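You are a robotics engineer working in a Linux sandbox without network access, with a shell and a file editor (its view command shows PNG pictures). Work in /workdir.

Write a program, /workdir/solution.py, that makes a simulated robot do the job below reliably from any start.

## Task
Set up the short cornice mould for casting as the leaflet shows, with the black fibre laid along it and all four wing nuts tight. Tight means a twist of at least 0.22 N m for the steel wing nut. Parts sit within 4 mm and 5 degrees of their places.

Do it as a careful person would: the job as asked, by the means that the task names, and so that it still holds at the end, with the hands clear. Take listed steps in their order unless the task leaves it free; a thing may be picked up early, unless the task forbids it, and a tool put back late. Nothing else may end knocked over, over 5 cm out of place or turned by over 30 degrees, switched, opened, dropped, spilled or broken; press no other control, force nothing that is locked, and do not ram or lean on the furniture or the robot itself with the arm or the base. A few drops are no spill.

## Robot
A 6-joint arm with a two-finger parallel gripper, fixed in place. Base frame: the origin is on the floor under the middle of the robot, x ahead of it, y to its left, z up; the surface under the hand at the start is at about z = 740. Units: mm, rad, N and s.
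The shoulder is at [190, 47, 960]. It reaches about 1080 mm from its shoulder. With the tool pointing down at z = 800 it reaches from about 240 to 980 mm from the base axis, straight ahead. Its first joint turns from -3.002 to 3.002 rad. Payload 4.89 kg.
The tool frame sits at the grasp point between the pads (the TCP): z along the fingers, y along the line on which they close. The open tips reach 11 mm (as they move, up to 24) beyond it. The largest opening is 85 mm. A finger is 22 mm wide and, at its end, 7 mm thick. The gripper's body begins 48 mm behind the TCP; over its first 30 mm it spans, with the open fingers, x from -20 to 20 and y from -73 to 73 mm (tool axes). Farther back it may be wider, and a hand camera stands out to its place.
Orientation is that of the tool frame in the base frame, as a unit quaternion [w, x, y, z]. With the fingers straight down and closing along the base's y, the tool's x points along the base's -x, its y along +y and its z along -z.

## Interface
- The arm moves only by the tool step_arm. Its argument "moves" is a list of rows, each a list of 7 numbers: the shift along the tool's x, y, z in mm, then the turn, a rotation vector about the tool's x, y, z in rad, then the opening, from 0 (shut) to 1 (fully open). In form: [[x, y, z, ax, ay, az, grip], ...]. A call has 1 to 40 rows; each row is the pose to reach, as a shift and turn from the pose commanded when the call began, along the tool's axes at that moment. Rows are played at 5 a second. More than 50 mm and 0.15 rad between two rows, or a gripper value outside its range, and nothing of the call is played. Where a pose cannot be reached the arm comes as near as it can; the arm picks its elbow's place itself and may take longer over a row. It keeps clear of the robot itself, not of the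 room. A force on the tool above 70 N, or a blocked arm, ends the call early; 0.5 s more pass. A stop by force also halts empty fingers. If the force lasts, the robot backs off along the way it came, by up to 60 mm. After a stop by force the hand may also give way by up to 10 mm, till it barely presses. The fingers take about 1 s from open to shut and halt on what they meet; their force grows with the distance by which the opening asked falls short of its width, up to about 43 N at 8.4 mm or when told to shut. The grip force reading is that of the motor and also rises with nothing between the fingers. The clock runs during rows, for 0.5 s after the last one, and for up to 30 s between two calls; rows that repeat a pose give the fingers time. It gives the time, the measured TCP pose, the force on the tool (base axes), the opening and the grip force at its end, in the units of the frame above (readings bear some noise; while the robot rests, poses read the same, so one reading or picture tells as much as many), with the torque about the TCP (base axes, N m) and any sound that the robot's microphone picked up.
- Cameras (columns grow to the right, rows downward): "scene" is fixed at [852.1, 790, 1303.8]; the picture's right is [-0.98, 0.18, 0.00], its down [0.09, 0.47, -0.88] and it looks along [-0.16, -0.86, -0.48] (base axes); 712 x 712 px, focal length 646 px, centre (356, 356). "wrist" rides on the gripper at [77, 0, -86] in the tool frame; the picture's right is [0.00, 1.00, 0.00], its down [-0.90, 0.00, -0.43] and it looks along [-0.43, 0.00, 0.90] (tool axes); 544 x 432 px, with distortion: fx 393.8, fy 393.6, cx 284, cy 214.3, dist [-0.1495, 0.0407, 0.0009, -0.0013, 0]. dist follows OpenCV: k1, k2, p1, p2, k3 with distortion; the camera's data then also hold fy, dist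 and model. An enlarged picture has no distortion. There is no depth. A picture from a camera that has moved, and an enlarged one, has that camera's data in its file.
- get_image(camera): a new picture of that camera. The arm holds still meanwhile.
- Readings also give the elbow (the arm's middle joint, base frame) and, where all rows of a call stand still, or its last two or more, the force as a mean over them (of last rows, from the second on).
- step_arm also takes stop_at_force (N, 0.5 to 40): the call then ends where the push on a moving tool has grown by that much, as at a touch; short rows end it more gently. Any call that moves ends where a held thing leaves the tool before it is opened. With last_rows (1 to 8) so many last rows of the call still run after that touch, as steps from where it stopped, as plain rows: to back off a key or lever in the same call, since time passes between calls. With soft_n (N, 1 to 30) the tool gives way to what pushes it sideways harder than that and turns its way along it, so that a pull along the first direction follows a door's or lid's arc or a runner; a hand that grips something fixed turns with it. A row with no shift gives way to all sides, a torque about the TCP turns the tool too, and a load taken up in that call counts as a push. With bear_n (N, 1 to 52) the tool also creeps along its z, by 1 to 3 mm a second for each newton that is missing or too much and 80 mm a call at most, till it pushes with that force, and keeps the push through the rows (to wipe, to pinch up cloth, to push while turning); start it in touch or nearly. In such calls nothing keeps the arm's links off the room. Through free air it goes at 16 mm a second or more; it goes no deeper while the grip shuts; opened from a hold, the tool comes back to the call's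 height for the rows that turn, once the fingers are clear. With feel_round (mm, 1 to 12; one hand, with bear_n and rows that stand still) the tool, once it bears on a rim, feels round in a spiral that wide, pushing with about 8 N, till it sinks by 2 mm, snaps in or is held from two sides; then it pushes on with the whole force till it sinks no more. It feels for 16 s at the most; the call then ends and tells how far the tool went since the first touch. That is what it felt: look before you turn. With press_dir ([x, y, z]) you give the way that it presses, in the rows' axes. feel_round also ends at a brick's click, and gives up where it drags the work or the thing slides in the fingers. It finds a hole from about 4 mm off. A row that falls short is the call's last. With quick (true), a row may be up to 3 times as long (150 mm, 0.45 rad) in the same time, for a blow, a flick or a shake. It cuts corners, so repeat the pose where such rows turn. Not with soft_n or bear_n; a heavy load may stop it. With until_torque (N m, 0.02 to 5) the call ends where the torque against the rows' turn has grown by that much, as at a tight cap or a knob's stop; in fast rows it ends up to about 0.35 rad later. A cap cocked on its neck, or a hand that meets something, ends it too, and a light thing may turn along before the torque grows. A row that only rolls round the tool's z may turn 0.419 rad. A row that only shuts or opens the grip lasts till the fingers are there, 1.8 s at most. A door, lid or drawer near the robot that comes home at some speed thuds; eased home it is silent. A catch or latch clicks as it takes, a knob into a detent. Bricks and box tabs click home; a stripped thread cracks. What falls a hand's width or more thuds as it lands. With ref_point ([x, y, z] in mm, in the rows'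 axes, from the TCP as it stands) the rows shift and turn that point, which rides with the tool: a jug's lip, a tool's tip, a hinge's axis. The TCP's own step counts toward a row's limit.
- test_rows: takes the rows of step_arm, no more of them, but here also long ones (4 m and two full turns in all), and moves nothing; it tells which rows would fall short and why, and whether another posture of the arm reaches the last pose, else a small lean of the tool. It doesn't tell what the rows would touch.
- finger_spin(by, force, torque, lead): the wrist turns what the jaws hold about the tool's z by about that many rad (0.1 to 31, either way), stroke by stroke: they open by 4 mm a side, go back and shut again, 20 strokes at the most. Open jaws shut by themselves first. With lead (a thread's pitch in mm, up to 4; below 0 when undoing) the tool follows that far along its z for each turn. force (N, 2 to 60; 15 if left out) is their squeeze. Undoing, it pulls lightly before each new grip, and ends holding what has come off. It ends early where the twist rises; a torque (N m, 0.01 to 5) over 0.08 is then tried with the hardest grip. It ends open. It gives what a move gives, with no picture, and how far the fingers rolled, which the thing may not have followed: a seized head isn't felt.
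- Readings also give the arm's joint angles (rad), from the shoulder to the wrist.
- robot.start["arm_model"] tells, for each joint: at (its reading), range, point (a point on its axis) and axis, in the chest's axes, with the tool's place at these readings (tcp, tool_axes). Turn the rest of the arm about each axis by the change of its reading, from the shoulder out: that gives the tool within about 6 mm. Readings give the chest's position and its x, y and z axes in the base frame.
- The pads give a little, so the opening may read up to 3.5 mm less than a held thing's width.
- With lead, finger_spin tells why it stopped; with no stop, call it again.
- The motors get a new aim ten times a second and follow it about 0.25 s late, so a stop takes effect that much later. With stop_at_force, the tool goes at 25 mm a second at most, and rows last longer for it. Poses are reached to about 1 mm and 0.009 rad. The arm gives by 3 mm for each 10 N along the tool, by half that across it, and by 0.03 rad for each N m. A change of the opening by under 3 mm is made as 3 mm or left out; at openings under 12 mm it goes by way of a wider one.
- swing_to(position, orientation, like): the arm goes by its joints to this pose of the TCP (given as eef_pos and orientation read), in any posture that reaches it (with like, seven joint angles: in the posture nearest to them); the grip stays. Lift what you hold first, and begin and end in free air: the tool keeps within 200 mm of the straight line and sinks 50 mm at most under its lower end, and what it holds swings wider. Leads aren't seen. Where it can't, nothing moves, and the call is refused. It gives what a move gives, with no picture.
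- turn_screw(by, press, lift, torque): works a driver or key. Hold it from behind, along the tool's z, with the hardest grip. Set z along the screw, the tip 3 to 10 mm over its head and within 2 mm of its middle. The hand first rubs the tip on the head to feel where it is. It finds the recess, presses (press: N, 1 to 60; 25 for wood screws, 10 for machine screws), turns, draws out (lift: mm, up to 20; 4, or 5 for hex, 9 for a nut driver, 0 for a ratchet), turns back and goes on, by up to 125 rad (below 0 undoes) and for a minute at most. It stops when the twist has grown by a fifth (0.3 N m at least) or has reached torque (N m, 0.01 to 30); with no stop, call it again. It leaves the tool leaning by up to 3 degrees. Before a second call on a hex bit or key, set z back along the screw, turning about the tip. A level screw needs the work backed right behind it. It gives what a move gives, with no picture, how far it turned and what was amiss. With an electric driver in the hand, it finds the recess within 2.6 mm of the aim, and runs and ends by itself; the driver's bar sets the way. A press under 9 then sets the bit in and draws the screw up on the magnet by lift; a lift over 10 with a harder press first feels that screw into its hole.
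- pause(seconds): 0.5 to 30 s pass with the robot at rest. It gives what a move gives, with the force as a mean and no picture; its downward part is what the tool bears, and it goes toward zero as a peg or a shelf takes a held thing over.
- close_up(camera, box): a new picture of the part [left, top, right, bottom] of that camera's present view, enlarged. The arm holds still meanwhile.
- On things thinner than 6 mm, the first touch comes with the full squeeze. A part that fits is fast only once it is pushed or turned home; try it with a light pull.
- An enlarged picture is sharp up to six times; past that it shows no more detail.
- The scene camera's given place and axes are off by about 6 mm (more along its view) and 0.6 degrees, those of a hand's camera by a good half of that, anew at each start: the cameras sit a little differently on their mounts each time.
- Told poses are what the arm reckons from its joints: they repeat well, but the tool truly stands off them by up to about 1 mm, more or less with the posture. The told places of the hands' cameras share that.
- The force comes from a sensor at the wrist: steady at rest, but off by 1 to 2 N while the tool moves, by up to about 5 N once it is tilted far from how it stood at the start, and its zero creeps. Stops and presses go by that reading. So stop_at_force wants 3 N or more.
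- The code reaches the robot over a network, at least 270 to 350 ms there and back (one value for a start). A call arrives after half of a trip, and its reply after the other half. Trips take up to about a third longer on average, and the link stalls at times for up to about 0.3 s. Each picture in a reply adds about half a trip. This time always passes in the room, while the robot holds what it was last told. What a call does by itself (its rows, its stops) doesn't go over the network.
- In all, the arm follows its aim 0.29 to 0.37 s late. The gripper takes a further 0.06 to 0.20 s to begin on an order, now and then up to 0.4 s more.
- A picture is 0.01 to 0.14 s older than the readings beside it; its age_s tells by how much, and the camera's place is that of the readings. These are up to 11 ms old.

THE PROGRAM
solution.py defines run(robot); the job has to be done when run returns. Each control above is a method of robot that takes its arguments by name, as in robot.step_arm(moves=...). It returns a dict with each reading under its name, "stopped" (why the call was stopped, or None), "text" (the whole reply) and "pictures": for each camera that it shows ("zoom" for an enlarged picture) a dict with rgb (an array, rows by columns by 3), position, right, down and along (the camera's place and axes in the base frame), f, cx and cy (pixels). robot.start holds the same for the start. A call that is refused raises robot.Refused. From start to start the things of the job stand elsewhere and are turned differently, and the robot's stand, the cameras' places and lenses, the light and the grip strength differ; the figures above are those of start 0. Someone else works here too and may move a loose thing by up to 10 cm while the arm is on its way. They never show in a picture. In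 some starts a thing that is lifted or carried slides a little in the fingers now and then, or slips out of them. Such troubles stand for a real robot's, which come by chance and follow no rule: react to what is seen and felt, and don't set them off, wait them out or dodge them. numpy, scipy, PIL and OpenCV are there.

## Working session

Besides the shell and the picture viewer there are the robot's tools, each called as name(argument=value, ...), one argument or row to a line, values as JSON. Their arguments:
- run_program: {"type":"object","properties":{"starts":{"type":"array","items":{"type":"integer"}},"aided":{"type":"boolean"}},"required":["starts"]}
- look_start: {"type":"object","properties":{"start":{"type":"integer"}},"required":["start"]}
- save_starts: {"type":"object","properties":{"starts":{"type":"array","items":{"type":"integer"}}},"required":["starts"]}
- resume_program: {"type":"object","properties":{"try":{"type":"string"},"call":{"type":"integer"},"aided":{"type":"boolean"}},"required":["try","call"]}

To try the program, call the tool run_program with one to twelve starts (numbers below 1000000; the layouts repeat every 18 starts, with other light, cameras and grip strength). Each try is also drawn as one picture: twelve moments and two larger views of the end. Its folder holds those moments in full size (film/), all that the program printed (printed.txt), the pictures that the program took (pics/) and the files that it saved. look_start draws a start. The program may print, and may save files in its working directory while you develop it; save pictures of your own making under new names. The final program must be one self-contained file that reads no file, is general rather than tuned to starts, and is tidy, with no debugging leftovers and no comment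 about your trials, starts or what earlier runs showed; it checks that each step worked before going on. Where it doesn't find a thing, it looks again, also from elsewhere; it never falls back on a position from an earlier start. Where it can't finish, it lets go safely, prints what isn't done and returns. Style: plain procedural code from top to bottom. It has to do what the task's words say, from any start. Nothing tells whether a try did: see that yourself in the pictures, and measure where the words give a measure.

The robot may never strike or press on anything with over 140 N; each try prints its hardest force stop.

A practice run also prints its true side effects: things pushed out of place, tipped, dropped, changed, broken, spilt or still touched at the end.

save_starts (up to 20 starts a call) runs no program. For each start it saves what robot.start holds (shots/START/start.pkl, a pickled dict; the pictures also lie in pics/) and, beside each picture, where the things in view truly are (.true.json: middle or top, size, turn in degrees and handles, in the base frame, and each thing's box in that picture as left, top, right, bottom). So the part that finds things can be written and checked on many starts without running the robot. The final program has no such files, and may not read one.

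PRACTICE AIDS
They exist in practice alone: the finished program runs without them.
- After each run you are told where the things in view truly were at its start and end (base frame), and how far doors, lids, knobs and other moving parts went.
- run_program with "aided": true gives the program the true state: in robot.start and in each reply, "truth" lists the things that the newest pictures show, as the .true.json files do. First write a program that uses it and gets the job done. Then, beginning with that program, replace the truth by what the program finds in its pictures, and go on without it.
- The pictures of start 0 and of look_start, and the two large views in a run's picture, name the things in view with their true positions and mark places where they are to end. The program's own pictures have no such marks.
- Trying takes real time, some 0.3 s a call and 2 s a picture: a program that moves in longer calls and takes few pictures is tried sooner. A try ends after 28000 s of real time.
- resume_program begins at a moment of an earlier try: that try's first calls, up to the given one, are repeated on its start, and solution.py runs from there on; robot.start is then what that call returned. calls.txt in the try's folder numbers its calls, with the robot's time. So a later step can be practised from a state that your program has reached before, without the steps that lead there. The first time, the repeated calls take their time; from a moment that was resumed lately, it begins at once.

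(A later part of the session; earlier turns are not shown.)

```bash
cd /workdir && cat src/g_plan.py
```

```text
# ---------------------------------------------------------------- planning grasps
# A grasp is the tool's pose in the frame of the thing that it holds.

# How far a thing is guided by its seat, and how much of that it may slide down by itself.
ENTRY = {"rule": STUD_TOP, "stop": RULE_TOP, "wad": 0, "lath": 12, "bridge": 12, "pin": 32, "nut": 0}
SLIDE = {"rule": 14, "stop": 16, "wad": 0, "lath": 4, "bridge": 4, "pin": 8, "nut": 0}
PITCHES = (0, -10, 10, -20, 20, -30, 30, -40, 40, -50, 50)
LEANS = (0, -8, 8, -17, 17, -28, 28, -38, 38)
FETCH = 10
# A bar's width, its lower and upper face, the heights and spots at which it is pinched, and the cost of a spot.
BARS = {"rule": (30, 0, 42, (19, 25), (0, -15, 15), 0.1),
        "stop": (12, 0, 48, (29, 35), (0, -12, 12, -24, 24), 0.05),
        "lath": (14, 0, 20, (4, 9), range(-160, 161, 20), 0.025),
        "bridge": (18, 16, 30, (13.5, 19), range(-75, 76, 15), 0.05)}


def hold(cost, base, width, pitches=PITCHES, leans=(0,), rough=False):
    """Where a thing can be pinched: base is the frame of the finger tips' lowest point.

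    A hold that costs FETCH or more only serves to get the thing to a better spot or pose.
    In a rough one the thing may turn as the fingers shut.
    """
    return SimpleNamespace(cost=cost, base=base, width=width, pitches=pitches, leans=leans, rough=rough)


def bar_holds(thing):
    width, low, high, levels, spots, rate = BARS[thing.kind]
    holds = [hold(abs(x) * rate + abs(z - levels[0]) / 4, shift(x, 0, z), width, leans=LEANS) for z in levels for x in spots]
    for quarter in (1, 2, 3) if thing.pose[2, 2] < 0.9 else ():
        across, deep = (high - low, width) if quarter % 2 else (width, high - low)
        holds += [hold(FETCH + abs(x) * rate + short / 4, shift(x, 0, (low + high) / 2) @ spin(EX, quarter * np.pi / 2)
                       @ shift(0, 0, deep / 2 - min(deep - 1.5, 23) + short), across, leans=LEANS[:5])
                  for x in spots for short in (0, 3)]
    return holds


def stands_up(thing):
    return thing.pose[2, 2] > 0.97


def nut_holds(thing):
    """Across the tips of the wings."""
    if stands_up(thing):
        return [hold(0, shift(0, 0, 7) @ spin(EZ, np.pi / 2), 41, (0,))]
    if abs(thing.pose[2, 0]) > 0.45:
        return []
    bottom = carry(thing.pose, skin("nut"))[:, 2].min() - 0.8
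    level = frame(np.r_[carry(thing.pose, WING_TIPS.mean(0))[:2], bottom]) @ spin(EZ, heading(thing.pose[:3, 0]) + np.pi / 2)
    return [hold(abs(x) / 4 + up / 3, inverse(thing.pose) @ level @ shift(x, 0, tips_gap(thing) + up), 41)
            for x in (0, -4.5, 4.5, -8.5, 8.5) for up in (0, 2.5)]


def tips_gap(thing):
    """How far the finger tips stay off the table; they must brush it to get hold of a wing that lies on it."""
    if thing.kind != "nut":
        return 1.2
    low = carry(thing.pose, WING_TIPS)[:, 2].min() - carry(thing.pose, skin("nut"))[:, 2].min()
    return float(np.clip(low - 5, -0.3, 1.2))


def rough_holds(thing):
    """From above, for a small thing that lies anyhow."""
    points, holds = carry(thing.pose, skin(thing.kind)), []
    along = heading(thing.pose[:3, 2 if thing.kind == "pin" else 0])
    for yaw in np.arange(12) * np.pi / 12:
        for aside in (0, -6, 6):
            level = frame(points.mean(0)) @ spin(EZ, along + yaw) @ shift(aside, 0, 0)
            local = carry(inverse(level), points)
            local = local[abs(local[:, 0]) < 12]
            low, high = local.min(0) - 0.8, local.max(0) + 0.8
            for share in (0.1, 0.35, 0.55):
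                base = level @ shift(0, (low[1] + high[1]) / 2, low[2] + share * (high[2] - low[2]))
                holds.append(hold(FETCH + 2 * abs(np.sin(2 * yaw)) + abs(aside) / 4 + 6 * share,
                                  inverse(thing.pose) @ base, high[1] - low[1], rough=True))
    return holds


def holds(thing):
    if thing.kind in BARS:
        return bar_holds(thing)
    if thing.kind == "pin":
        return rough_holds(thing) + [hold(0.3 * (low - 34), shift(0, 0, low) @ spin(EZ, yaw), 14, PITCHES + (-62, 62))
                                     for low in (34, 38) for yaw in np.arange(24) * np.pi / 24 + heading(thing.pose[2])]
    return rough_holds(thing) + (nut_holds(thing) if thing.kind == "nut" else [hold(0, shift(-9, 0, 2.5), 40)])


def grasps(thing, fetching):
    """All ways to take a thing from above, the best first. A hand that leans across a bar rolls it into its pads."""
    options = []
    for spot in [spot for spot in holds(thing) if fetching or spot.cost < FETCH]:
        for pitch in np.radians(spot.pitches):
            rise = 7 * np.cos(pitch) + 11 * abs(np.sin(pitch))
            pose = spot.base @ shift(0, 0, rise) @ DOWN @ spin(EY, pitch) @ shift(0, 0, 7 - tip(spot.width))
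            cost = spot.cost + 2 * abs(pitch)
            if thing.kind == "nut" and not spot.rough:
                x, _, z = carry(inverse(pose), WING_TIPS).T
                bite = min(11 - abs(x).max(), tip(spot.width) - z.max())
                cost += 3 / bite if bite > 1.2 else np.inf
            if cost < np.inf and (thing.pose @ pose)[2, 2] < -0.4:
                options += [SimpleNamespace(cost=cost + 1.5 * bool(lean) + 4 * abs(lean), pose=pose @ half, lean=lean,
                                            width=spot.width, rough=spot.rough)
                            for half in (np.eye(4), HALF_TURN) for lean in np.radians(spot.leans)]
    return sorted(options, key=lambda option: option.cost)


HALF_TURN = spin(EZ, np.pi)


def closing_pose(cell, thing, grasp):
    """Where the tool shuts for a grasp, with the finger tips kept off the table."""
    reach = tip(grasp.width) - 8
    tool = thing.pose @ grasp.pose @ shift(0, 0, reach) @ spin(EX, grasp.lean) @ shift(0, 0, -reach)
    pads = solids(tool, hand_boxes(grasp.width + 14 * bool(grasp.lean))[5:])
    return moved(tool, EZ * max(0, cell.table + tips_gap(thing) - lowest(pads)))


def above(cell, tool, height):
    """The tool raised, and drawn toward the robot where its reach calls for that."""
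    inward = unit((cell.pivots[0] - tool[:3, 3]) * (1, 1, 0))
    poses = [moved(tool, height * EZ + pull * inward) for pull in (0, 10, 20, 35, 60, 100)]
    return next((pose for pose in poses if solve(cell, pose, 0.7) is not None), poses[-1])


def approach(cell, thing, tool, opening):
    """The poses by which the tool comes in: above all that stands on the table, then just short of the thing."""
    if thing.kind in BARS and abs(thing.pose[2, 0]) > 0.7:
        return above(cell, tool @ shift(0, 0, -90), 25), tool @ shift(0, 0, -75)
    low = lowest(solids(tool, hand_boxes(opening)[5:]))
    top = carry(thing.pose, corners(SHAPES[thing.kind]["boxes"]))[..., 2].max() - 12 * (thing.kind == "rule")
    near = tool @ shift(0, 0, -(top + 6 - low) / max(-tool[2, 2], 0.5))
    return above(cell, near, max(25, cell.table + CRUISE - top - 6)), near


def pick_cost(cell, thing, tool, width, others):
    """The cost of coming in to a pose, and the best opening for that; None where it can't be done."""
    joints = solve(cell, tool)
    if joints is None or clearance(cell, tool, width + 5, others, joints) < 0.8:
        return None
    hover, near = approach(cell, thing, tool, width)
    if any(solve(cell, pose, 0.3) is None for pose in (hover, near, moved(tool, 15 * EZ))):
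        return None
    if clearance(cell, tool, width, slab(cell.table), joints) < tips_gap(thing) - 0.3:
        return None
    own, best = solids(thing.pose, SHAPES[thing.kind]["boxes"]), (0.8, None)
    for opening in np.minimum(85, width + np.array([20, 16, 12, 9, 7, 5])):
        inner = gap(solids(tool, hand_boxes(opening)), own)
        outer = min(clearance(cell, pose, opening, others, joints) for pose in (tool, blend(tool, near, 0.5), near, hover))
        if min(inner, outer) > best[0]:
            best = min(inner, outer), opening
        if outer > inner:
            break
    return best[1] and (8 / best[0] + 2 * (1 + tool[2, 2]) + 0.02 * abs(joints[5] - cell.joints[5]), best[1])


def place_cost(cell, kind, grasp, width, goal, others):
    """The cost of letting a thing go at a goal, and how far above it; None where it can't be done."""
    tool = goal @ grasp
    joints = solve(cell, tool)
    if joints is None or solve(cell, moved(tool, EZ * (ENTRY[kind] + 50)), 0.7) is None:
        return None
    for slide in np.arange(0, SLIDE[kind] + 1, 2):
        room = min(clearance(cell, moved(tool, EZ * (slide + d)), width + 7, others, joints) for d in (0, 20))
        if room > 1:
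            return 1 / room + 0.05 * slide + 0.01 * abs(joints[5]), slide
    return None


def steep_goals(kind, grasp, goals):
    """The goals at which the hand would still point down well enough."""
    least = 0.05 if kind == "nut" else 0.4
    return [(cost, goal) for cost, goal in goals if goal[2, :3] @ grasp[:3, 2] < -least]


def best_goal(cell, kind, grasp, width, goals, others):
    """Of goals with their costs, the one at which a held thing is best let go: cost, goal, slide."""
    best = None
    for cost, goal in sorted(steep_goals(kind, grasp, goals), key=lambda option: option[0]):
        if best and cost + 0.3 > best[0] and cost > 0:
            break
        result = place_cost(cell, kind, grasp, width, goal, others)
        if result and (best is None or cost + result[0] < best[0]):
            best = cost + result[0], goal, result[1]
    return best


def plan_pick(cell, thing, goals=None, fetching=False):
    """The best way to take a thing so that it can be let go at one of the goals, if there are any."""
    others, best = surroundings(cell, thing, floor=-3), None
    for grasp in grasps(thing, fetching):
        if best and grasp.cost + 1 > best.cost:
            break
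        if goals is not None and not steep_goals(thing.kind, grasp.pose, goals):
            continue
        tool = closing_pose(cell, thing, grasp)
        held = grasp.pose if grasp.lean else inverse(thing.pose) @ tool
        raised = apart(held, grasp.pose)[0]
        taking = raised < 7 and pick_cost(cell, thing, tool, grasp.width, others[:-1])
        if not taking:
            continue
        cost = grasp.cost + taking[0] + 0.2 * raised + 3 * sum(
            distance < 6 and angle < 0.15 for distance, angle in (apart(tool, other) for other in thing.misses))
        if goals and (best is None or cost < best.cost):
            placing = best_goal(cell, thing.kind, held, grasp.width, goals, others)
            cost += placing[0] if placing else np.inf
        if cost < (best.cost if best else np.inf):
            best = SimpleNamespace(cost=cost, thing=thing, grasp=grasp, opening=taking[1])
    return best


def free_spots(cell, thing, ways):
    """The best poses on the table, with their costs, at which a thing rests in one of some ways with room all round."""
    others = np.concatenate([surroundings(cell, thing)[:-1], solids(cell.bed.pose, box(230, 130, 60)[None])])
    boxes, spots = SHAPES[thing.kind]["boxes"], []
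    for way in ways:
        rest = resting(thing.kind, way)[0]
        for spot in chart(cell.bed.pose @ shift(0, -50, -PLATE), (560, 160), 40).points.reshape(-1, 3):
            reach = np.linalg.norm((spot - cell.pivots[0])[:2])
            for yaw in np.arange(12) * np.pi / 6 if 480 < reach < 800 else ():
                pose = frame(spot) @ spin(EZ, yaw) @ rest
                room = gap(solids(pose, boxes), others, 80)
                if room > 25 and (abs(carry(inverse(cell.bed.pose) @ pose, corners(boxes))[..., :2]) < (600, 245)).all():
                    spots.append(((80 - room) / 10 + np.linalg.norm(spot - thing.pose[:3, 3]) / 300, pose))
    spots = sorted(spots, key=lambda option: option[0])[:60 * len(ways)]
    return [(0.1 + cost - spots[0][0], pose) for cost, pose in spots]


def parking(cell, thing):
    """Lists of free spots for a thing, the most useful first.

    A bar that has fallen over is stood on its end, to be taken by its other faces; a pin on its head is toppled.
    """
    now = frame(axes=thing.pose[:3, :3])
    if thing.kind in BARS:
        choices = [[np.eye(4)], [spin(EY, side * np.pi / 2) for side in SIDES], [spin(EX, k * np.pi / 2) for k in (1, 2, 3)]]
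    elif thing.kind == "pin" and now[2, 2] < -0.5:
        choices = [[spin(axis, side) @ now for axis in (EX, EY) for side in SIDES]]
    else:
        choices = [[np.eye(4) if thing.kind == "wad" or now[2, 2] > 0.9 else now]]
    return (free_spots(cell, thing, ways) for ways in choices)


def variants(kind, pose):
    """The poses in which a thing fills the same place, each with no cost."""
    return [(0, pose @ spin(EZ, 2 * np.pi * k / SYMMETRY[kind])) for k in range(SYMMETRY[kind])]


def stands(cell):
    """Poses, with their costs, from which a wing nut that is let go comes to stand on a side rule."""
    return [(abs(lean - 0.35) + abs(yaw) + 2 * (side > 0),
             cell.bed.pose @ shift(0, side * STUD_Y, RULE_TOP + 7.5 * np.sin(lean)) @ spin(EZ, yaw + flip)
             @ spin(EX, lean * (1 if flip else -1)))
            for side in SIDES for yaw in (0, -0.4, 0.4) for flip in (0, np.pi) for lean in np.radians([5, 17, 28])]


# ---------------------------------------------------------------- the mould

CORE_TOP = 31.5


def mould():
    """The places in the leaflet's order. Each names the places that it rests on, and where along it."""
    def place(name, kind, pose, *rests):
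        return SimpleNamespace(name=name, kind=kind, pose=pose, rests=rests, thing=None, done=False)

    across = spin(EZ, np.pi / 2)
    hands, depths = {-1: "left", 1: "right"}, {-1: "near", 1: "far"}
    rules = {b: place(f"{depths[b]} side rule", "rule", shift(0, b * STUD_Y, 0) @ spin(EZ, np.pi * (b > 0)))
             for b in (1, -1)}
    nuts = [place(f"{depths[b]} {hands[a]} wing nut", "nut", shift(a * STUD_X, b * STUD_Y, RULE_TOP))
            for b in (1, -1) for a in SIDES]
    stops = {a: place(f"{hands[a]} end stop", "stop", shift(a * GROOVE_X, 0, 0) @ across,
                      *[(rules[b], b * 63) for b in SIDES]) for a in SIDES}
    wads = [place(f"{name} fibre wad", "wad", shift(x, 0, CORE_TOP))
            for name, x in (("left", -100), ("middle", 0), ("right", 100))]
    laths = [place(f"{depths[b]} lath", "lath", shift(0, b * NOTCH_Y, NOTCH_Z),
                   *[(stops[a], a * GROOVE_X) for a in SIDES]) for b in (1, -1)]
    bridges = {a: place(f"{hands[a]} bridge", "bridge", shift(a * PEG_X, 0, RULE_TOP) @ across,
                        *[(rules[b], b * STUD_Y) for b in SIDES]) for a in SIDES}
    pins = [place(f"{depths[b]} {hands[a]} pin", "pin", shift(a * PEG_X, b * PIN_Y, RULE_TOP + BRIDGE_TOP - 32),
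                  (bridges[a], 0)) for a in SIDES for b in (1, -1)]
    return [*rules.values(), *nuts, *stops.values(), *wads, *laths, *bridges.values(), *pins]


def seat(cell, place):
    """Where a place really is: it goes with the things that it rests on."""
    drawn = cell.bed.pose @ place.pose
    if not place.rests:
        return drawn
    ends = carry(drawn, [x * EX for _, x in place.rests])
    real = np.array([carry(under.thing.pose @ inverse(cell.bed.pose @ under.pose), end)
                     for (under, _), end in zip(place.rests, ends)])
    yaw = wrap(heading(real[-1] - real[0]) - heading(ends[-1] - ends[0]))
    return frame(drawn[:3, 3] + (real - ends).mean(0) * (1, 1, 0), turn(EZ * yaw) @ drawn[:3, :3])
```

```bash
cd /workdir && cat src/h_look.py
```

```text
# ---------------------------------------------------------------- looking round

SURE = {"rack": 0.45, "rule": 0.4, "lath": 0.42, "bridge": 0.35, "stop": 0.3, "wad": 0.62, "pin": 0.4, "nut": 0.65}


def new_thing(cell, kind, pose):
    thing = SimpleNamespace(kind=kind, pose=pose, placed=False, odd=False, examined=False, misses=[])
    cell.things.append(thing)
    return thing


def forget(cell, thing):
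    cell.things = [other for other in cell.things if other is not thing]


def middle(thing):
    boxes = SHAPES[thing.kind]["boxes"]
    return carry(thing.pose, (boxes.min((0, 1)) + boxes.max((0, 1))) / 2)


def outer_points(thing):
    return carry(thing.pose, corners(SHAPES[thing.kind]["boxes"]).reshape(-1, 3))


def visit(cell, target, distance, roll=None, lean=None):
    """Take the hand camera to where it sees a point; returns whether it got there."""
    tool = vantage(cell, target, distance, roll, lean)
    return tool is not None and travel(cell, tool, None if cell.held else 85)


def find_bed(cell):
    """Find the bed, and use it to learn how the hand camera really sits on its mount."""
    picture = cell.robot.start["pictures"]["scene"]
    spots = [pose[:3, 3] for _, _, pose in bed_guesses(as_view(picture, camera_frame(picture)))]
    spots += [cell.pivots[0] * (1, 1, 0) + turn(EZ * yaw) @ point(680, 0, TABLE) for yaw in (0, -0.7, 0.7, -1.4, 1.4)]
    for spot in spots:
        if visit(cell, spot, 520):
            first = look(cell)
            _, share, pose = bed_guesses(first)[0]
            if share > 0.7:
                break
    else:
        return False
    pose[2, 3] = TABLE + PLATE
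    cell.bed = new_thing(cell, "bed", fit(SHAPES["bed"], pose, [first], (10, 10, 0, 0, 0, 0.1), (6, 3, 2))[0])
    cell.berth = new_thing(cell, "berth", cell.bed.pose)
    stops = list(zip(np.linspace(-2.7, 2.7, 8), (0.35, -0.2, 0, 0.35, -0.2, 0.35, 0, -0.2), (0, 2, 3, 1, 2, 0, 1, 3)))
    wide, close = [], []
    for roll, lean, stud in stops[::-1] if cell.joints[5] > 0 else stops:
        ends = carry(cell.bed.pose, [STUDS[stud], STUDS[stud] * (1, 1, 0)])
        if visit(cell, ends[0], 190, roll, lean):
            wide.append(look(cell))
            close.append(look(cell, ends, 25))
    play_room = (4, 4, 6, 0.01, 0.01, 0.01)
    pose, _, rough = fit(SHAPES["bed"], cell.bed.pose, [first] + wide, (10, 10, 3, 0, 0, 0.1), (16, 10, 6, 3), (), play_room)
    views = [dict(view, eye=view["eye"] @ rough) for view in wide + close]
    cell.bed.pose, share, fine = fit(SHAPES["bed"], pose, views, (10, 10, 10, 0, 0, 0.1), (3, 2, 1, 0.6), (), play_room)
    cell.correction = rough @ fine
    cell.table = cell.bed.pose[2, 3] - PLATE
    print('bed', cell.bed.pose[:3, 3], np.degrees(heading(cell.bed.pose[:3, 0])), share, cell.correction[:3, 3])  #dbg
    return share > 0.7


def sweep(cell, nudge=0.0):
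    """Pictures of the whole table."""
    views = []
    for x, y in ((-150, -150), (-450, -150), (-450, 130), (-170, 100), (170, 100), (450, 150), (450, -130), (150, -150)):
        if visit(cell, carry(cell.bed.pose, (x + nudge, y + nudge, -PLATE)), 400):
            views.append(look(cell))
        if y == 100 and visit(cell, carry(cell.bed.pose, (0.6 * x, 230, 120)), 380, lean=-0.2):
            views.append(look(cell))
    return views


def gather(cell, views, grid):
    """Find whatever is still missing; returns whether all things are known."""
    for kind, count in COUNTS.items():
        while sum(thing.kind == kind for thing in cell.things) < count:
            score, share, pose = find(cell, kind, views, grid)
            print('  found', kind, round(float(score), 2), round(float(share), 2), (inverse(cell.bed.pose) @ pose)[:3, 3], 'up', pose[2, :3])  #dbg
            if score < SURE[kind] or share < 0.45:
                break
            new_thing(cell, kind, pose)
    return all(sum(thing.kind == kind for thing in cell.things) == count for kind, count in COUNTS.items())


def whole_table(cell):
    return chart(cell.bed.pose @ shift(0, 40, -PLATE), (660, 340), 2)


def survey(cell):
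    """Find the leaflet and every loose thing, looking again from elsewhere for any that is missing."""
    views = []
    for nudge in (0, 60, -60):
        views += sweep(cell, nudge)
        cell.wood = wood_colour(cell.bed.pose, views)
        if cell.berth:
            pose, share = find_leaflet(cell, views)
            print('leaflet', (inverse(cell.bed.pose) @ pose)[:3, 3], share)  #dbg
            if share > 0.7:
                forget(cell, cell.berth)
                cell.berth = None
                new_thing(cell, "leaflet", pose)
        if gather(cell, views, whole_table(cell)):
            return


def orbit(cell, target, distance, points=None, margin=0):
    """Pictures of a spot from three sides, enlarged to some points if any are given."""
    rolls = (2.1, 0, -2.1) if cell.joints[5] > 0 else (-2.1, 0, 2.1)
    return [look(cell, points, margin) for roll in rolls if visit(cell, target, distance, roll, -0.2)]


def record_mould(cell):
    """Keep pictures of the mould, on which a wing nut that has fallen shows only as a change."""
    cell.before = [view for x in (-100, 100) for view in orbit(cell, carry(cell.bed.pose, (x, 0, 20)), 290)]


def mould_changes(cell, thing):
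    views = [(look(cell), before) for before in cell.before if travel(cell, before["tool"], 85)]
    return [layer_of(view, novelty(view, before, cell.bed.pose[2, 3] + 25) * (0.3 + 0.7 * tint(cell, view, "nut")),
                     masks(cell, ("nut",), thing)) for view, before in views]


def searches(cell, thing):
    """Layers and grids in which to look for a thing: near where it was, on the mould, and all over the table."""
    spot, known = np.r_[middle(thing)[:2], cell.table], masks(cell, lookalikes(thing.kind), thing)
    near = layers(cell, orbit(cell, spot, 380), thing.kind, known)
    yield near, chart(frame(spot), (280, 280), 2.5)
    if thing.kind == "nut" and cell.before:
        yield mould_changes(cell, thing), chart(cell.bed.pose @ shift(0, 0, -PLATE), (240, 140), 2.5)
    for nudge in (0, 60):
        yield layers(cell, sweep(cell, nudge), thing.kind, known), whole_table(cell)


def look_again(cell, thing):
    """Find a thing anew that isn't where it was, or as it was; returns whether it was found."""
    print('  look again', thing.kind)  #dbg
    rise(cell)
    length = np.ptp(skin(thing.kind), axis=0).max()
    for stack, grid in searches(cell, thing):
        for guess, score in suspects(cell, thing, stack, grid) if stack else ():
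            print('    suspect', (inverse(cell.bed.pose) @ guess)[:3, 3], round(float(score), 2))  #dbg
            if score < 0.5:
                break
            points = carry(guess, skin(thing.kind))
            views = orbit(cell, points.mean(0), 170 + 0.5 * length, points, 15)
            close = layers(cell, views, thing.kind, masks(cell, lookalikes(thing.kind), thing))
            pose, share = recognise(cell, thing, guess, stack + close, views)
            print('    seen', round(share, 2), (inverse(cell.bed.pose) @ pose)[:3, 3], 'up', np.round(pose[2, :3], 2).tolist(), 'yaw', round(np.degrees(heading((inverse(cell.bed.pose) @ pose)[:3, 0]))))  #dbg
            if share > 0.55:
                thing.pose, thing.odd, thing.examined = levelled(thing.kind, pose), True, True
                return True
    forget(cell, thing)
    return False


def levelled(kind, pose):
    """The pose set straight, where it is nearly so."""
    up = pose[:3, np.argmax(abs(pose[2, :3]))]
    slant = np.cross(up * np.sign(up[2]), EZ)
    if np.linalg.norm(slant) > {"wad": 0.15, "nut": 0.06, "pin": 0.03}.get(kind, 0.012):
        return pose
    centre = frame(carry(pose, skin(kind).mean(0)))
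    return centre @ frame(axes=turn(slant)) @ inverse(centre) @ pose


def rise(cell):
    """Lift the hand, and what it holds, above all that stands on the table."""
    height, others = max(0, cell.table + CRUISE + 10 - lowest(carried(cell, cell.aim, cell.width))), surroundings(cell)
    while height < 120 and gap(carried(cell, moved(cell.aim, height * EZ), cell.width), others) < 10:
        height += 10
    if height > 1:
        go(cell, above(cell, cell.aim, height), step=25)


def presence(cell, thing, view):
    """How far a picture shows a thing's colour where it should be; None if that spot is out of sight."""
    boxes = SHAPES[thing.kind]["boxes"]
    shares = np.linspace(0.15, 0.85, 9)[:, None, None]
    centres, lengths = boxes.mean(1), (boxes[:, 1] - boxes[:, 0]) * EX
    points = carry(thing.pose, (centres + (shares - 0.5) * lengths).reshape(-1, 3))
    pixels, depth = project(view, points)
    seen = in_picture(view, pixels, 4) & (depth > 30)
    for pose, solid, grow in view["blockers"] + blockers(cell, thing):
        back = inverse(pose)
        seen &= ~hidden(carry(back, view["eye"][:3, 3]), carry(back, points), solid, grow + 1)
    if seen.sum() < max(4, 0.2 * len(points)):
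        return None
    blur = int(4 * view["f"] / depth.mean()) + 1
    return sample(cv2.dilate(tint(cell, view, thing.kind), np.ones((blur, blur))), pixels[seen]).mean()


def strays(cell, view):
    """The loose things that a picture shows not to be where they were."""
    loose = [thing for thing in cell.things if thing.kind in COUNTS and not thing.placed and thing is not cell.held]
    levels = [(presence(cell, thing, view), thing) for thing in loose]
    print('    presence', [(t.kind, round(float(v), 2)) for v, t in levels if v is not None and v < 0.6])  #dbg
    return [thing for level, thing in levels if level is not None and level < 0.25]


def refit(cell, thing, views):
    """Measure a thing that lies loose; returns whether the pictures show it as it was."""
    pose, share = settle(cell, thing.kind, thing.pose, views, (6, 3, 2, 1), thing)
    if thing.kind == "pin":
        free, better, _ = fit(SHAPES["pin"], thing.pose, views, (3, 3, 3, 0.1, 0.1, 0.1), (5, 3, 2, 1), blockers(cell, thing))
        if better > share + 0.08:
            pose, share = free, better
    print('    refit', thing.kind, round(share, 2), (inverse(thing.pose) @ pose)[:3, 3], 1000 * turn_of(inverse(thing.pose) @ pose))  #dbg
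    if share > (0.65 if thing.kind == "wad" else 0.79):
        thing.pose = pose
        return True
    return thing.examined and share > 0.4 and apart(pose, thing.pose)[0] < 3


def sight_held(cell, view):
    """The pose in which a picture shows the held thing, which may have slid or swung between the pads."""
    thing, closing = cell.held, abs(cell.grasp[:3, 1])
    form = SHAPES[thing.kind]
    if thing.kind == "wad" and closing[1] > 0.9:
        form = dict(form, body=form["body"] * (1, min(1, (cell.width + 2.5) / 42), 1))
    expected = cell.tool @ inverse(cell.grasp)
    expected = moved(expected, cell.depth_error * unit(expected[:3, 3] - view["eye"][:3, 3]))
    give = np.r_[0.6 + 4 * (1 - closing), 0.015 + 0.1 * closing + 0.15 * EZ * (thing.kind == "wad")]
    pose, share, _ = fit(form, expected, [view], give * 0.4, (2, 1, 0.6))
    pads = cell.tool @ shift(0, 0, tip(cell.width) - 10)
    for swing, reach in ((0, 4), (0, 9), (-0.12, 6), (0.12, 6), (-0.25, 6), (0.25, 6), (-0.4, 6), (0.4, 6)):
        if share < 0.85:
            start = pads @ spin(EY, swing) @ inverse(pads) @ expected
            slid, better, _ = fit(form, start, [view], give, (reach, reach * 0.6, 2, 1, 0.6))
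            if better > share + 0.07:
                pose, share = slid, better
    print('    in hand', thing.kind, round(share, 2), (inverse(expected) @ pose)[:3, 3], 1000 * turn_of(inverse(expected) @ pose), 'w', cell.width)  #dbg
    if apart(pose, expected)[0] > 2.6 or apart(pose, expected)[1] > 0.05: print('    SLID', thing.kind, cell.robot.n, round(share, 2), (pose - expected)[:3, 3], 1000 * turn_of(inverse(expected) @ pose))  #dbg
    return pose if share > 0.45 else expected


def learn_depth(cell):
    """One picture tells a small thing's distance poorly: learn its error while the thing still rests."""
    cell.depth_error = 0.0
    if cell.held.kind in ("nut", "pin", "wad"):
        view = look(cell, outer_points(cell.held), 14)
        eye, resting_at = view["eye"][:3, 3], (cell.tool @ inverse(cell.grasp))[:3, 3]
        for _ in range(2):
            cell.depth_error = np.linalg.norm(sight_held(cell, view)[:3, 3] - eye) - np.linalg.norm(resting_at - eye)
        print('    depth error', cell.depth_error)  #dbg


def measure_grasp(cell, view=None):
    """Measure how the thing sits in the fingers."""
    thing = cell.held
    view = view or look(cell, outer_points(thing), 14)
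    pose = sight_held(cell, view)
    thing.pose = moved(pose, -cell.depth_error * unit(pose[:3, 3] - view["eye"][:3, 3]))
    cell.grasp = inverse(thing.pose) @ cell.tool
```

```bash
cd /workdir && cat src/i_handle.py
```

```text
# ---------------------------------------------------------------- picking and placing

WAD_GRIP = 27.0


def pick(cell, plan):
    """Take a thing as planned and lift it; returns whether it is in the hand."""
    thing, grasp = plan.thing, plan.grasp
    print('  pick', thing.kind, 'cost', round(plan.cost, 1), 'at', (inverse(cell.bed.pose) @ thing.pose)[:3, 3], 'open', plan.opening, 'lean', round(grasp.lean, 2), 'G', grasp.pose[:3, 3], grasp.pose[:3, 2])  #dbg
    planned, views = thing.pose, []
    if thing.kind == "pin" and visit(cell, middle(thing), 200, lean=-0.25):
        views = [look(cell, outer_points(thing), 12)] * 2
    hover, _ = approach(cell, thing, closing_pose(cell, thing, grasp), plan.opening)
    if not travel(cell, hover, plan.opening):
        return retire(cell, thing)
    wide = look(cell)
    lost = strays(cell, wide)
    if not lost and not refit(cell, thing, views + [wide if thing.kind in ("rule", "lath") else look(cell, outer_points(thing))]):
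        lost = [thing]
    for other in lost:
        look_again(cell, other)
    if lost or apart(planned, thing.pose)[1] > 0.3:
        return False
    tool = closing_pose(cell, thing, grasp)
    hover, near = approach(cell, thing, tool, plan.opening)
    if not go(cell, near, step=20):
        return retire(cell, thing)
    trim(cell, near, (0, 0, 40))
    arrived = go(cell, moved(cell.aim, tool[:3, 3] - near[:3, 3]), stop_at_force=5)
    print('    down', arrived, (inverse(tool) @ cell.tool)[:3, 3], cell.force)  #dbg
    if not arrived and apart(cell.tool, tool)[0] > 2.5:
        thing.misses.append(tool)
        go(cell, near)
        return retire(cell, thing)
    jaws(cell, WAD_GRIP if thing.kind == "wad" and not grasp.rough else 0)
    print('    shut', cell.width, cell.squeeze, cell.force)  #dbg
    least = cell.opening + 2 if grasp.rough or thing.kind == "wad" else grasp.width - 6
    if not least < cell.width < grasp.width + (12 if grasp.rough else 4):
        thing.misses.append(tool)
        jaws(cell, plan.opening)
        go(cell, near)
        return retire(cell, thing)
    held = grasp.pose if grasp.lean else inverse(thing.pose) @ cell.tool
    cell.held, cell.gripped = thing, cell.width
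    cell.grasp = held if grasp.rough else squared(held, grasp.pose)
    learn_depth(cell)
    go(cell, moved(cell.aim, 15 * EZ), step=5)
    rise(cell)
    return holding(cell)


def squared(held, planned):
    """The grasp once the pads have centred the thing and turned it flat against them."""
    change = inverse(planned) @ held
    return planned @ frame(change[:3, 3] * (1, 0, 1), turn(turn_of(change) * EY))


def retire(cell, thing):
    """After a failed approach: find the thing anew."""
    print('    retire', cell.stopped)  #dbg
    look_again(cell, thing)
    return False


def gripping(cell):
    return cell.width > max(cell.gripped - 6, cell.opening + 1.5)


def holding(cell, view=None):
    """Check the grasp. A thing that has turned in the fingers is put down; one that has slipped out is looked for."""
    thing = cell.held
    thing.pose = cell.tool @ inverse(cell.grasp)
    if gripping(cell):
        measure_grasp(cell, view)
        return True
    jaws(cell, cell.opening)
    print('    LOST', thing.kind, cell.width, (inverse(cell.bed.pose) @ thing.pose)[:3, 3])  #dbg
    if cell.width > cell.opening + 2:
        cell.gripped = cell.width
        rise(cell)
        park(cell)
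    else:
        cell.held, cell.shaken = None, True
        thing.pose = moved(thing.pose, EZ * (cell.table - outer_points(thing)[:, 2].min()))
        look_again(cell, thing)
    return False


def bring(cell, goal, height):
    """Carry the held thing to a height over a goal; returns whether it is still in the hand."""
    for _ in range(3):
        tool = above(cell, goal @ cell.grasp, height)
        arrived = travel(cell, tool)
        if not holding(cell):
            return False
        if arrived:
            break
    return True


def let_go(cell, pose):
    """Open the fingers a little and draw them off a thing that rests at a pose."""
    thing = cell.held
    jaws(cell, cell.gripped + (13 if thing.kind == "wad" else 9))
    thing.pose, thing.examined, thing.misses, cell.held = pose, False, [], None
    hover, near = approach(cell, thing, cell.aim, cell.opening)
    play(cell, line(cell.aim, near, 10) + line(near, hover, 20) + [hover])


def set_down(cell, goals):
    """Put the held thing down at the best of some poses; returns whether it got there."""
    thing = cell.held
    choice = best_goal(cell, thing.kind, cell.grasp, cell.gripped, goals, surroundings(cell, floor=-3))
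    if choice is None:
        return False
    goal = choice[1]
    if not bring(cell, goal, max(30, cell.table + CRUISE - lowest(solids(goal, SHAPES[thing.kind]["boxes"])))):
        return False
    go(cell, moved(goal @ cell.grasp, 10 * EZ), step=15)
    if not holding(cell):
        return False
    if thing.kind in BARS:
        trim(cell, moved(goal @ cell.grasp, 6 * EZ))
    lower(cell, goal, 0.3, 3)
    let_go(cell, frame(np.r_[(cell.tool @ inverse(cell.grasp))[:2, 3], goal[2, 3]], goal[:3, :3]))
    return True


def park(cell):
    """Put the held thing on a free spot of the table, or, failing that, down where it is."""
    thing = cell.held
    parked = any(set_down(cell, goals) or not cell.held for goals in parking(cell, thing))
    if not parked:
        go(cell, moved(cell.aim, -250 * EZ), step=5, stop_at_force=4)
        let_go(cell, cell.tool @ inverse(cell.grasp))
    if not thing.examined and (thing.kind in ("nut", "pin") or not parked):
        look_again(cell, thing)


def fetch(cell, thing):
    """Carry a thing to where it is easier to take; returns whether there was a way to do that."""
    plan = next(filter(None, (plan_pick(cell, thing, goals, True) for goals in parking(cell, thing))), None)
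    print('  fetch', thing.kind, bool(plan))  #dbg
    if plan and pick(cell, plan):
        park(cell)
    return plan is not None


def take(cell, kind, goals):
    """Get a loose thing of a kind into the hand, held so that it can be let go at one of the goals.

    One that has been moved or dropped comes first, as it may lie in the way.
    """
    for _ in range(10):
        loose = [thing for thing in cell.things if thing.kind == kind and not thing.placed]
        if not loose:
            if not look_again(cell, new_thing(cell, kind, cell.bed.pose @ shift(0, 0, -PLATE))):
                return False
            continue
        for group in ([thing for thing in loose if thing.odd], loose):
            plans = [plan for plan in (plan_pick(cell, thing, goals(thing)) for thing in group) if plan]
            if plans and pick(cell, min(plans, key=lambda plan: plan.cost)):
                return True
            if plans or any(fetch(cell, thing) for thing in group):
                break
        else:
            return False
    return False


def align(cell, place, height):
    """Hold the thing at a height over its seat, as measured in one picture with what it is to rest on."""
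    thing = cell.held
    for _ in range(2):
        tool = moved(seat(cell, place), height * EZ) @ cell.grasp
        go(cell, tool, step=15)
        thing.pose = cell.tool @ inverse(cell.grasp)
        view = look(cell, np.vstack([outer_points(thing), carry(seat(cell, place), (0, 0, 20))]), 20)
        if not holding(cell, view):
            return False
        for under in [under.thing for under, _ in place.rests]:
            pose, share, _ = fit(SHAPES[under.kind], under.pose, [view], (0.4, 0.4, 0.2, 0, 0, 0.002), (1.5, 0.8), blockers(cell, under))
            print('    under', under.kind, round(share, 2), (inverse(under.pose) @ pose)[:3, 3])  #dbg
            if share > 0.6:
                under.pose = pose
        distance, angle = apart(tool, moved(seat(cell, place), height * EZ) @ cell.grasp)
        if distance < 2 and angle < 0.02:
            break
    trim(cell, moved(seat(cell, place), height * EZ) @ cell.grasp, inverse(cell.grasp)[:3, 3])
    print('    aligned', (inverse(seat(cell, place)) @ cell.tool @ inverse(cell.grasp))[:3, 3], 1000 * turn_of(inverse(seat(cell, place)) @ cell.tool @ inverse(cell.grasp)))  #dbg
    return True


def height_over(cell, goal):
    return (cell.tool @ inverse(cell.grasp))[2, 3] - goal[2, 3]


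def lower(cell, goal, height, force):
    """Lower the held thing till it is at a height over a goal, or touches; returns how high it then is."""
    go(cell, moved(cell.aim, (height - height_over(cell, goal)) * EZ), step=2.5, stop_at_force=force)
    print('    lower', height, (inverse(goal) @ cell.tool @ inverse(cell.grasp))[:3, 3], cell.force, cell.moment, bool(cell.stopped))  #dbg
    return height_over(cell, goal)


def insert(cell, place):
    """Put the held thing into its seat; returns whether it was let go there."""
    thing, entry = cell.held, ENTRY[place.kind]
    choice = best_goal(cell, thing.kind, cell.grasp, cell.gripped, variants(thing.kind, seat(cell, place)), surroundings(cell))
    if choice is None:
        return False
    cell.grasp = inverse(seat(cell, place)) @ choice[1] @ cell.grasp
    if not bring(cell, seat(cell, place), entry + 35):
        return False
    for _ in range(3):
        if not align(cell, place, entry + 7):
            return False
        goal, upright = seat(cell, place), cell.aim[:3, :3]
        room = place_cost(cell, thing.kind, cell.grasp, cell.gripped, goal, surroundings(cell))
        if room is None:
            break
        height = lower(cell, goal, room[1] - 1.5 * (room[1] == 0), 3.5)
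        if not gripping(cell):
            return holding(cell)
        if entry and height > max(entry - 5, room[1] + 2):
            play(cell, [cell.aim] * 3, bear_n=6, feel_round=3, press_dir=(-cell.aim[2, :3]).tolist())
            print('    felt', (inverse(goal) @ cell.tool @ inverse(cell.grasp))[:3, 3], cell.force, cell.text[-300:].split('\n')[-1])  #dbg
            play(cell, [frame(cell.tool[:3, 3], upright)] * 2)
            if not holding(cell):
                return False
            height = max(carry(thing.pose, [x * EX for _, x in place.rests] + [0 * EX])[:, 2]) - goal[2, 3]
        if entry and room[1] + 2 < height < entry - 3:
            height = lower(cell, goal, room[1], 7)
        if not entry or height < max(room[1] + 2.5, entry - 25):
            let_go(cell, goal)
            return True
        go(cell, frame(cell.tool[:3, 3] + (entry + 7 - height) * EZ, upright), step=8)
    rise(cell)
    return False


def seated(cell, place, thing, distance=3.2, angle=0.06):
    error = inverse(cell.bed.pose @ place.pose) @ nearest_variant(thing.kind, thing.pose, cell.bed.pose @ place.pose)
    return np.linalg.norm(error[:3, 3]) < distance and abs(heading(error[:3, 0])) < angle and error[2, 2] > 0.98


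def inspect(cell, place, thing):
    """Measure a thing at its place; returns whether it sits there."""
    thing.pose = nearest_variant(thing.kind, thing.pose, cell.bed.pose @ place.pose)
    views = [look(cell, outer_points(thing), 15)]
    if visit(cell, middle(thing), 300 if thing.kind in ("rule", "lath") else 190, lean=0.3):
        views.append(look(cell, outer_points(thing), 15))
    give = (3, 3, 1, 0.1, 0.05, 0.1) if thing.kind == "wad" else (3, 1.5, 0.4, 0.01, 0.002, 0.01)
    pose, share, _ = fit(SHAPES[thing.kind], thing.pose, views, give, (5, 3, 2, 1), blockers(cell, thing))
    error = inverse(cell.bed.pose @ place.pose) @ pose  #dbg
    print('    inspect', place.name, round(share, 2), error[:3, 3], np.degrees(turn_of(error)))  #dbg
    if share > 0.7:
        thing.pose = grooved(cell, pose, views, thing) if thing.kind == "rule" else pose
    elif look_again(cell, thing):
        thing.pose = nearest_variant(thing.kind, thing.pose, cell.bed.pose @ place.pose)
    else:
        return False
    return seated(cell, place, thing)


def fill(cell, place):
    """Get a thing to its place, trying again where that fails."""
    for _ in range(6):
        if not take(cell, place.kind, lambda thing: variants(place.kind, seat(cell, place))):
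            return False
        thing = cell.held
        if not insert(cell, place) and cell.held:
            park(cell)
        elif seated(cell, place, thing, 6, 0.1) and inspect(cell, place, thing):
            thing.placed, place.thing = True, thing
            return True
        thing.odd = True
    return False
```

```bash
cd /workdir && cat src/j_nut.py src/k_run.py x_dev.py
```

```text
# ---------------------------------------------------------------- wing nuts

LEAD, WRIST_END, WING_GRIP, SNUG, TIGHT = 1.25, 2.8, 10.3, 0.15, 0.38


def nut_goals(cell, place, thing):
    """A nut that lies is first stood on a side rule; one that stands goes on its stud."""
    if not stands_up(thing):
        return stands(cell)
    return [(0, moved(seat(cell, place), (STUD_TOP - RULE_TOP) * EZ) @ spin(EZ, yaw)) for yaw in np.arange(4) * np.pi / 2]


def on_axis(cell, spot, roll):
    """The tool straight down at a spot, with the wrist at a given angle."""
    joints = solve(cell, frame(spot) @ DOWN, 0)
    return frame(spot) @ DOWN @ spin(EZ, roll - joints[5])


def roll_by(cell, angle, sink=0.0, step=0.4, **options):
    """Roll the tool about its axis (above zero tightens) while it sinks."""
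    count = int(np.ceil(abs(angle) / step))
    poses = [moved(cell.aim @ spin(EZ, angle * k / count), -sink * k / count * EZ) for k in range(1, count + 1)]
    done = True
    for first in range(0, count, int(3 / step)):
        done = done and play(cell, poses[first:first + int(3 / step)], **options)
    return done


def start_thread(cell, place):
    """Set the held nut on its stud and turn it till it has caught; returns whether it has."""
    top = moved(seat(cell, place), (STUD_TOP - RULE_TOP) * EZ)
    goal = on_axis(cell, carry(top, cell.grasp[2, 3] * EZ), -WRIST_END) @ inverse(cell.grasp)
    goal = frame(top[:3, 3]) @ spin(EZ, heading(goal[:3, 0]))
    if not bring(cell, goal, 30):
        return False
    for attempt in range(4):
        go(cell, moved(goal, 6 * EZ) @ cell.grasp, step=12)
        if not holding(cell):
            return False
        aside = 0.7 * bool(attempt) * turn(EZ * 2.1 * attempt) @ EX
        trim(cell, moved(goal, 6 * EZ + aside) @ cell.grasp, inverse(cell.grasp)[:3, 3])
        print('    nut over', (inverse(top) @ cell.tool @ inverse(cell.grasp))[:3, 3], 'j6', cell.joints[5])  #dbg
        free = cell.force
        lower(cell, goal, -4, 3)
        play(cell, [moved(cell.aim, -EZ)] * 3)
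        print('    pressed', height_over(cell, goal), cell.force - free)  #dbg
        if roll_by(cell, 2 * WRIST_END, 2 * WRIST_END * LEAD / (2 * np.pi), 0.13, until_torque=0.2):
            play(cell, [cell.aim] * 2)
            print('    turned', (inverse(top) @ cell.tool @ inverse(cell.grasp))[:3, 3], cell.force - free, cell.moment)  #dbg
            for lift in (2, 1, 1):
                play(cell, [moved(cell.aim, lift * EZ)] * 3)
                print('    pull', height_over(cell, goal), cell.force - free)  #dbg
                if free[2] - cell.force[2] > 2.5:
                    play(cell, [frame(cell.tool[:3, 3] - EZ, cell.aim[:3, :3])] * 2)
                    return True
        print('    not caught', cell.stopped)  #dbg
        roll_by(cell, -WRIST_END - cell.joints[5], -2, 0.13)
    rise(cell)
    return False


def grip_wings(cell, thing):
    """Roll the open hand back and shut it on the faces of a nut's wings, just over its boss."""
    lowest_roll = -WRIST_END + 0.1
    tool = moved(thing.pose @ DOWN, (WING_GRIP + tip(3)) * EZ)
    roll = lowest_roll + (solve(cell, tool, 0)[5] - lowest_roll) % np.pi
    play(cell, [cell.aim] * 3, 48)
    roll_by(cell, roll - cell.joints[5])
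    trim(cell, frame(tool[:3, 3], cell.aim[:3, :3]))
    cell.untwisted = cell.moment[2]
    for _ in range(4):
        play(cell, [cell.aim] * 2, 0)
        print('    wings', cell.width, 'j6', round(cell.joints[5], 2), 'tips', round(cell.tool[2, 3] - tip(3) - thing.pose[2, 3], 1), cell.force, cell.moment)  #dbg
        if 1.5 < cell.width < 6:
            return True
        change = EZ if cell.width >= 6 else -2 * EZ
        jaws(cell, 22)
        play(cell, [moved(cell.aim, change)] * 2)
        thing.pose = moved(thing.pose, 0.7 * change)
    return False


def see_nut(cell, thing):
    """Measure how high a nut sits on its stud and how it is turned; returns whether it is there."""
    view = look(cell, outer_points(thing), 10)
    fits = [fit(SHAPES["nut"], thing.pose @ spin(EZ, yaw), [view], (0.5, 0.5, 1, 0, 0, 0.3), (3, 2, 1, 0.6))
            for yaw in np.arange(8) * np.pi / 8]
    pose, share, _ = max(fits, key=lambda option: option[1])
    print('    see nut', round(share, 2), (inverse(thing.pose) @ pose)[:3, 3], 1000 * turn_of(inverse(thing.pose) @ pose))  #dbg
    if share > 0.5:
        thing.pose = frame(np.r_[thing.pose[:2, 3], pose[2, 3]], pose[:3, :3])
    return share > 0.5


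def tighten(cell, zero):
    """Turn on in small steps till the twist is reached or the grip gives; returns the greatest twist."""
    twist = most = cell.moment[2] - zero
    while most - 0.1 < twist < TIGHT and cell.joints[5] < WRIST_END + 0.12 and 1.5 < cell.width < 7:
        play(cell, [cell.aim @ spin(EZ, np.clip(0.6 * (TIGHT - twist), 0.04, 0.12))] * 2)
        twist = cell.moment[2] - zero
        most = max(most, twist)
        print('      tighten', round(twist, 3), round(cell.joints[5], 2), cell.width)  #dbg
    return most


def run_down(cell, place, thing):
    """Turn a nut down its stud, half a turn at a time, and tighten it; returns whether it is tight."""
    home, snug = seat(cell, place)[:3, 3], False
    for _ in range(16):
        if not grip_wings(cell, thing):
            return False
        zero, roll = cell.untwisted, cell.joints[5]
        stopped = not roll_by(cell, WRIST_END - roll, 0, 0.1 if snug else 0.25, until_torque=SNUG)
        twist = tighten(cell, zero) if snug and stopped else 0.0
        snug, turned = stopped, cell.joints[5] - roll
        thing.pose = thing.pose @ spin(EZ, -turned)
        thing.pose[2, 3] = max(home[2], thing.pose[2, 3] - turned * LEAD / (2 * np.pi))
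        print('    stroke', round(turned, 2), 'z', round(thing.pose[2, 3] - home[2], 1), 'twist', round(cell.moment[2] - zero, 3), cell.force, snug)  #dbg
        if twist >= TIGHT - 0.06:
            return True
    return False


def screw_home(cell, place, thing):
    """Run a nut that has caught down its stud; returns whether it is tight and seen to sit on the rule."""
    for _ in range(3):
        tight = run_down(cell, place, thing)
        play(cell, [cell.aim] * 3, 48)
        go(cell, moved(cell.aim, 35 * EZ), step=12)
        if not see_nut(cell, thing):
            return False
        if tight and thing.pose[2, 3] < seat(cell, place)[2, 3] + 2.5:
            return True
    return False


def fasten(cell, place):
    """Get a wing nut on to its stud and tight."""
    if not cell.before:
        record_mould(cell)
    for _ in range(8):
        if not take(cell, "nut", lambda thing: nut_goals(cell, place, thing)):
            return False
        thing = cell.held
        if not stands_up(thing):
            if set_down(cell, stands(cell)):
                spot = np.r_[thing.pose[:2, 3], cell.bed.pose[2, 3] + RULE_TOP]
                thing.pose, thing.odd = frame(spot) @ spin(EZ, heading(thing.pose[:3, 0])), True
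        elif start_thread(cell, place):
            spot = seat(cell, place)[:3, 3] + (STUD_TOP - RULE_TOP - 1.1) * EZ
            thing.pose = frame(spot) @ spin(EZ, heading((cell.tool @ inverse(cell.grasp))[:3, 0]))
            cell.held, thing.placed, place.thing = None, True, thing
            return screw_home(cell, place, thing)
        if cell.held:
            park(cell)
    return False

# ---------------------------------------------------------------- the job

def hemmed_in(cell, places):
    """The loose things that could no longer be taken when their turn comes."""
    later, stuck = SimpleNamespace(**vars(cell)), []
    kinds = list(dict.fromkeys(place.kind for place in places))
    for step, kind in enumerate(kinds):
        built = [SimpleNamespace(kind=place.kind, pose=cell.bed.pose @ place.pose) for place in places if place.kind in kinds[:step]]
        for thing in [thing for thing in cell.things if thing.kind == kind]:
            later.things = built + [other for other in cell.things if other.kind not in kinds[:step + 1]]
            if plan_pick(later, thing, fetching=True) is None:
                stuck.append(thing)
    return stuck


def prepare(cell, places):
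    if not find_bed(cell):
        return False
    survey(cell)
    for thing in hemmed_in(cell, places):
        fetch(cell, thing)
    return True


def take_off(cell, place):
    """Take a part off the mould again; returns whether that worked."""
    thing = place.thing
    place.done = thing.placed = False
    for _ in range(3):
        if on_mould(cell, thing):
            fetch(cell, thing)
    return not on_mould(cell, thing)


def on_mould(cell, thing):
    known = any(other is thing for other in cell.things)
    return known and (abs(carry(inverse(cell.bed.pose), middle(thing))[:2]) < (200, 100)).all()


def dig_out(cell, places):
    """Get at a part that has fallen into the mould, by taking off what covers it; returns whether that worked."""
    covers = [place for place in places[::-1] if place.done and place.kind in ("pin", "bridge", "lath")]
    trial = SimpleNamespace(**vars(cell))
    for thing in [thing for thing in cell.things if thing.odd and not thing.placed and on_mould(cell, thing)]:
        for count in range(1, len(covers) + 1):
            trial.things = [other for other in cell.things if not any(other is place.thing for place in covers[:count])]
            if plan_pick(trial, thing, fetching=True):
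                return all(take_off(cell, place) for place in covers[:count]) and fetch(cell, thing)
    return False


def review(cell, places):
    """Check that the parts which merely lie on the mould are still in place; where not, they are to be laid anew."""
    cell.shaken = False
    for number, place in enumerate(places):
        if place.done and place.kind in ("wad", "lath") and not inspect(cell, place, place.thing):
            place.done = place.thing.placed = False
            place.thing.odd = True
            for later in places[:number:-1]:
                if later.done and later.kind != place.kind:
                    take_off(cell, later)


def build(cell, places):
    for _ in range(len(places) + 14):
        place = next((place for place in places if not place.done), None)
        if place is None:
            return
        checkpoint(cell, places, place)  #dbg
        place.done = fasten(cell, place) if place.kind == "nut" else fill(cell, place)
        if not place.done and not dig_out(cell, places):
            print('FAILED', place.name)  #dbg
            return
        if cell.shaken or all(place.done for place in places):
            review(cell, places)


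def run(robot):
    cell, places = connect(robot), mould()
    if prepare(cell, places):
        build(cell, places)
    if cell.held:
        park(cell)
    go(cell, above(cell, cell.aim, 120))
    missing = [place.name for place in places if not place.done]
    print("Not done: " + ", ".join(missing) if missing else "The mould is set up.")

# ---- dev wrapper
import pickle, os, json, time, traceback
np.set_printoptions(suppress=True, precision=1, linewidth=250)
class Proxy:
    def __init__(s, robot, n=0): s.r=robot; s.n=n; s.start=robot.start; s.Refused=robot.Refused; s.t=0
    def __getattr__(s, name):
        f=getattr(s.r,name)
        def call(**k):
            s.n+=1; r=f(**k); s.t=r.get('time_s',s.t)
            if name=='close_up': print('      [pic',s.n,']',end='')
            if r.get('stopped') and 'stop_at_force' not in k and 'until_torque' not in k: print('    STOPPED',s.n,r['stopped'])
            for l in r.get('text','').split('\n'):
                if 'sound' in l.lower() or 'heard' in l.lower() or 'thud' in l.lower(): print('    SOUND',s.n,l[:200])
            return r
        return call
CFG=json.load(open('/workdir/cfg.json'))
def save(cell,places,tag):
    r=cell.robot; cell.robot=None
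    pickle.dump((cell,places,r.n),open(f'state_{r.n:04d}_{tag}.pkl','wb')); cell.robot=r
    print(f'== {tag} call {r.n} t={r.t:.0f} cpu={time.process_time():.0f}',flush=True)
class Until(Exception): pass
def checkpoint(cell,places,place):
    save(cell,places,place.name.replace(' ','_')); DROP['place']=place.name
    if place.name==CFG.get('until'): raise Until
DROP={'rng':None,'left':None,'done':set(),'place':'', 'held':None}
_play=play
def play(cell, poses, opening=None, **options):
    if cell.held is not DROP['held']:
        DROP['held']=cell.held; DROP['left']=None
        if cell.held and DROP['place'] not in DROP['done'] and DROP['rng'].random()<CFG.get('drop',{}).get(cell.held.kind,0):
            DROP['left']=int(DROP['rng'].integers(*CFG.get('rows',(4,24))))
    if cell.held and DROP['left'] is not None and not options and opening is None:
        if DROP['left']<len(poses):
            k=DROP['left']; DROP['left']=None; DROP['done'].add(DROP['place']); was=cell.opening
            if k: _play(cell,poses[:k])
            print('    INJECT',cell.held.kind,(inverse(cell.bed.pose)@cell.tool@inverse(cell.grasp))[:3,3])
            _play(cell,[poses[k]]*2,min(85,cell.width+22)); _play(cell,[poses[k]]*3,was)
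            return False
        DROP['left']-=len(poses)
    return _play(cell,poses,opening,**options)
_run=run; _connect=connect; _mould=mould; _prepare=prepare
def run(robot):
    global connect,mould,prepare
    if CFG.get('state'):
        cell,places,n=pickle.load(open(CFG['state'],'rb')); cell.robot=Proxy(robot,n); note(cell,robot.start)
        connect=lambda r:cell; mould=lambda:places; prepare=lambda c,p:True
    if CFG.get('skip'):
        mould=lambda:[p for p in _mould() if p.kind not in CFG['skip']]
    DROP['rng']=np.random.default_rng(int(abs(sum(robot.start['eef_pos']))*10)+CFG.get('seed',0))
    import sys
    out=sys.stdout; sys.stdout=open('log.txt','w',buffering=1)
    try: _run(Proxy(robot))
    except Until: print('until')
    except Exception: print(traceback.format_exc())
    sys.stdout=out
    L=open('log.txt').read().split('\n')
    print('\n'.join(l.strip()[:60] for l in L[:-2] if any(k in l for k in ('LOST','Error','FAILED')))[-200:]); print(L[-2][:120])
```

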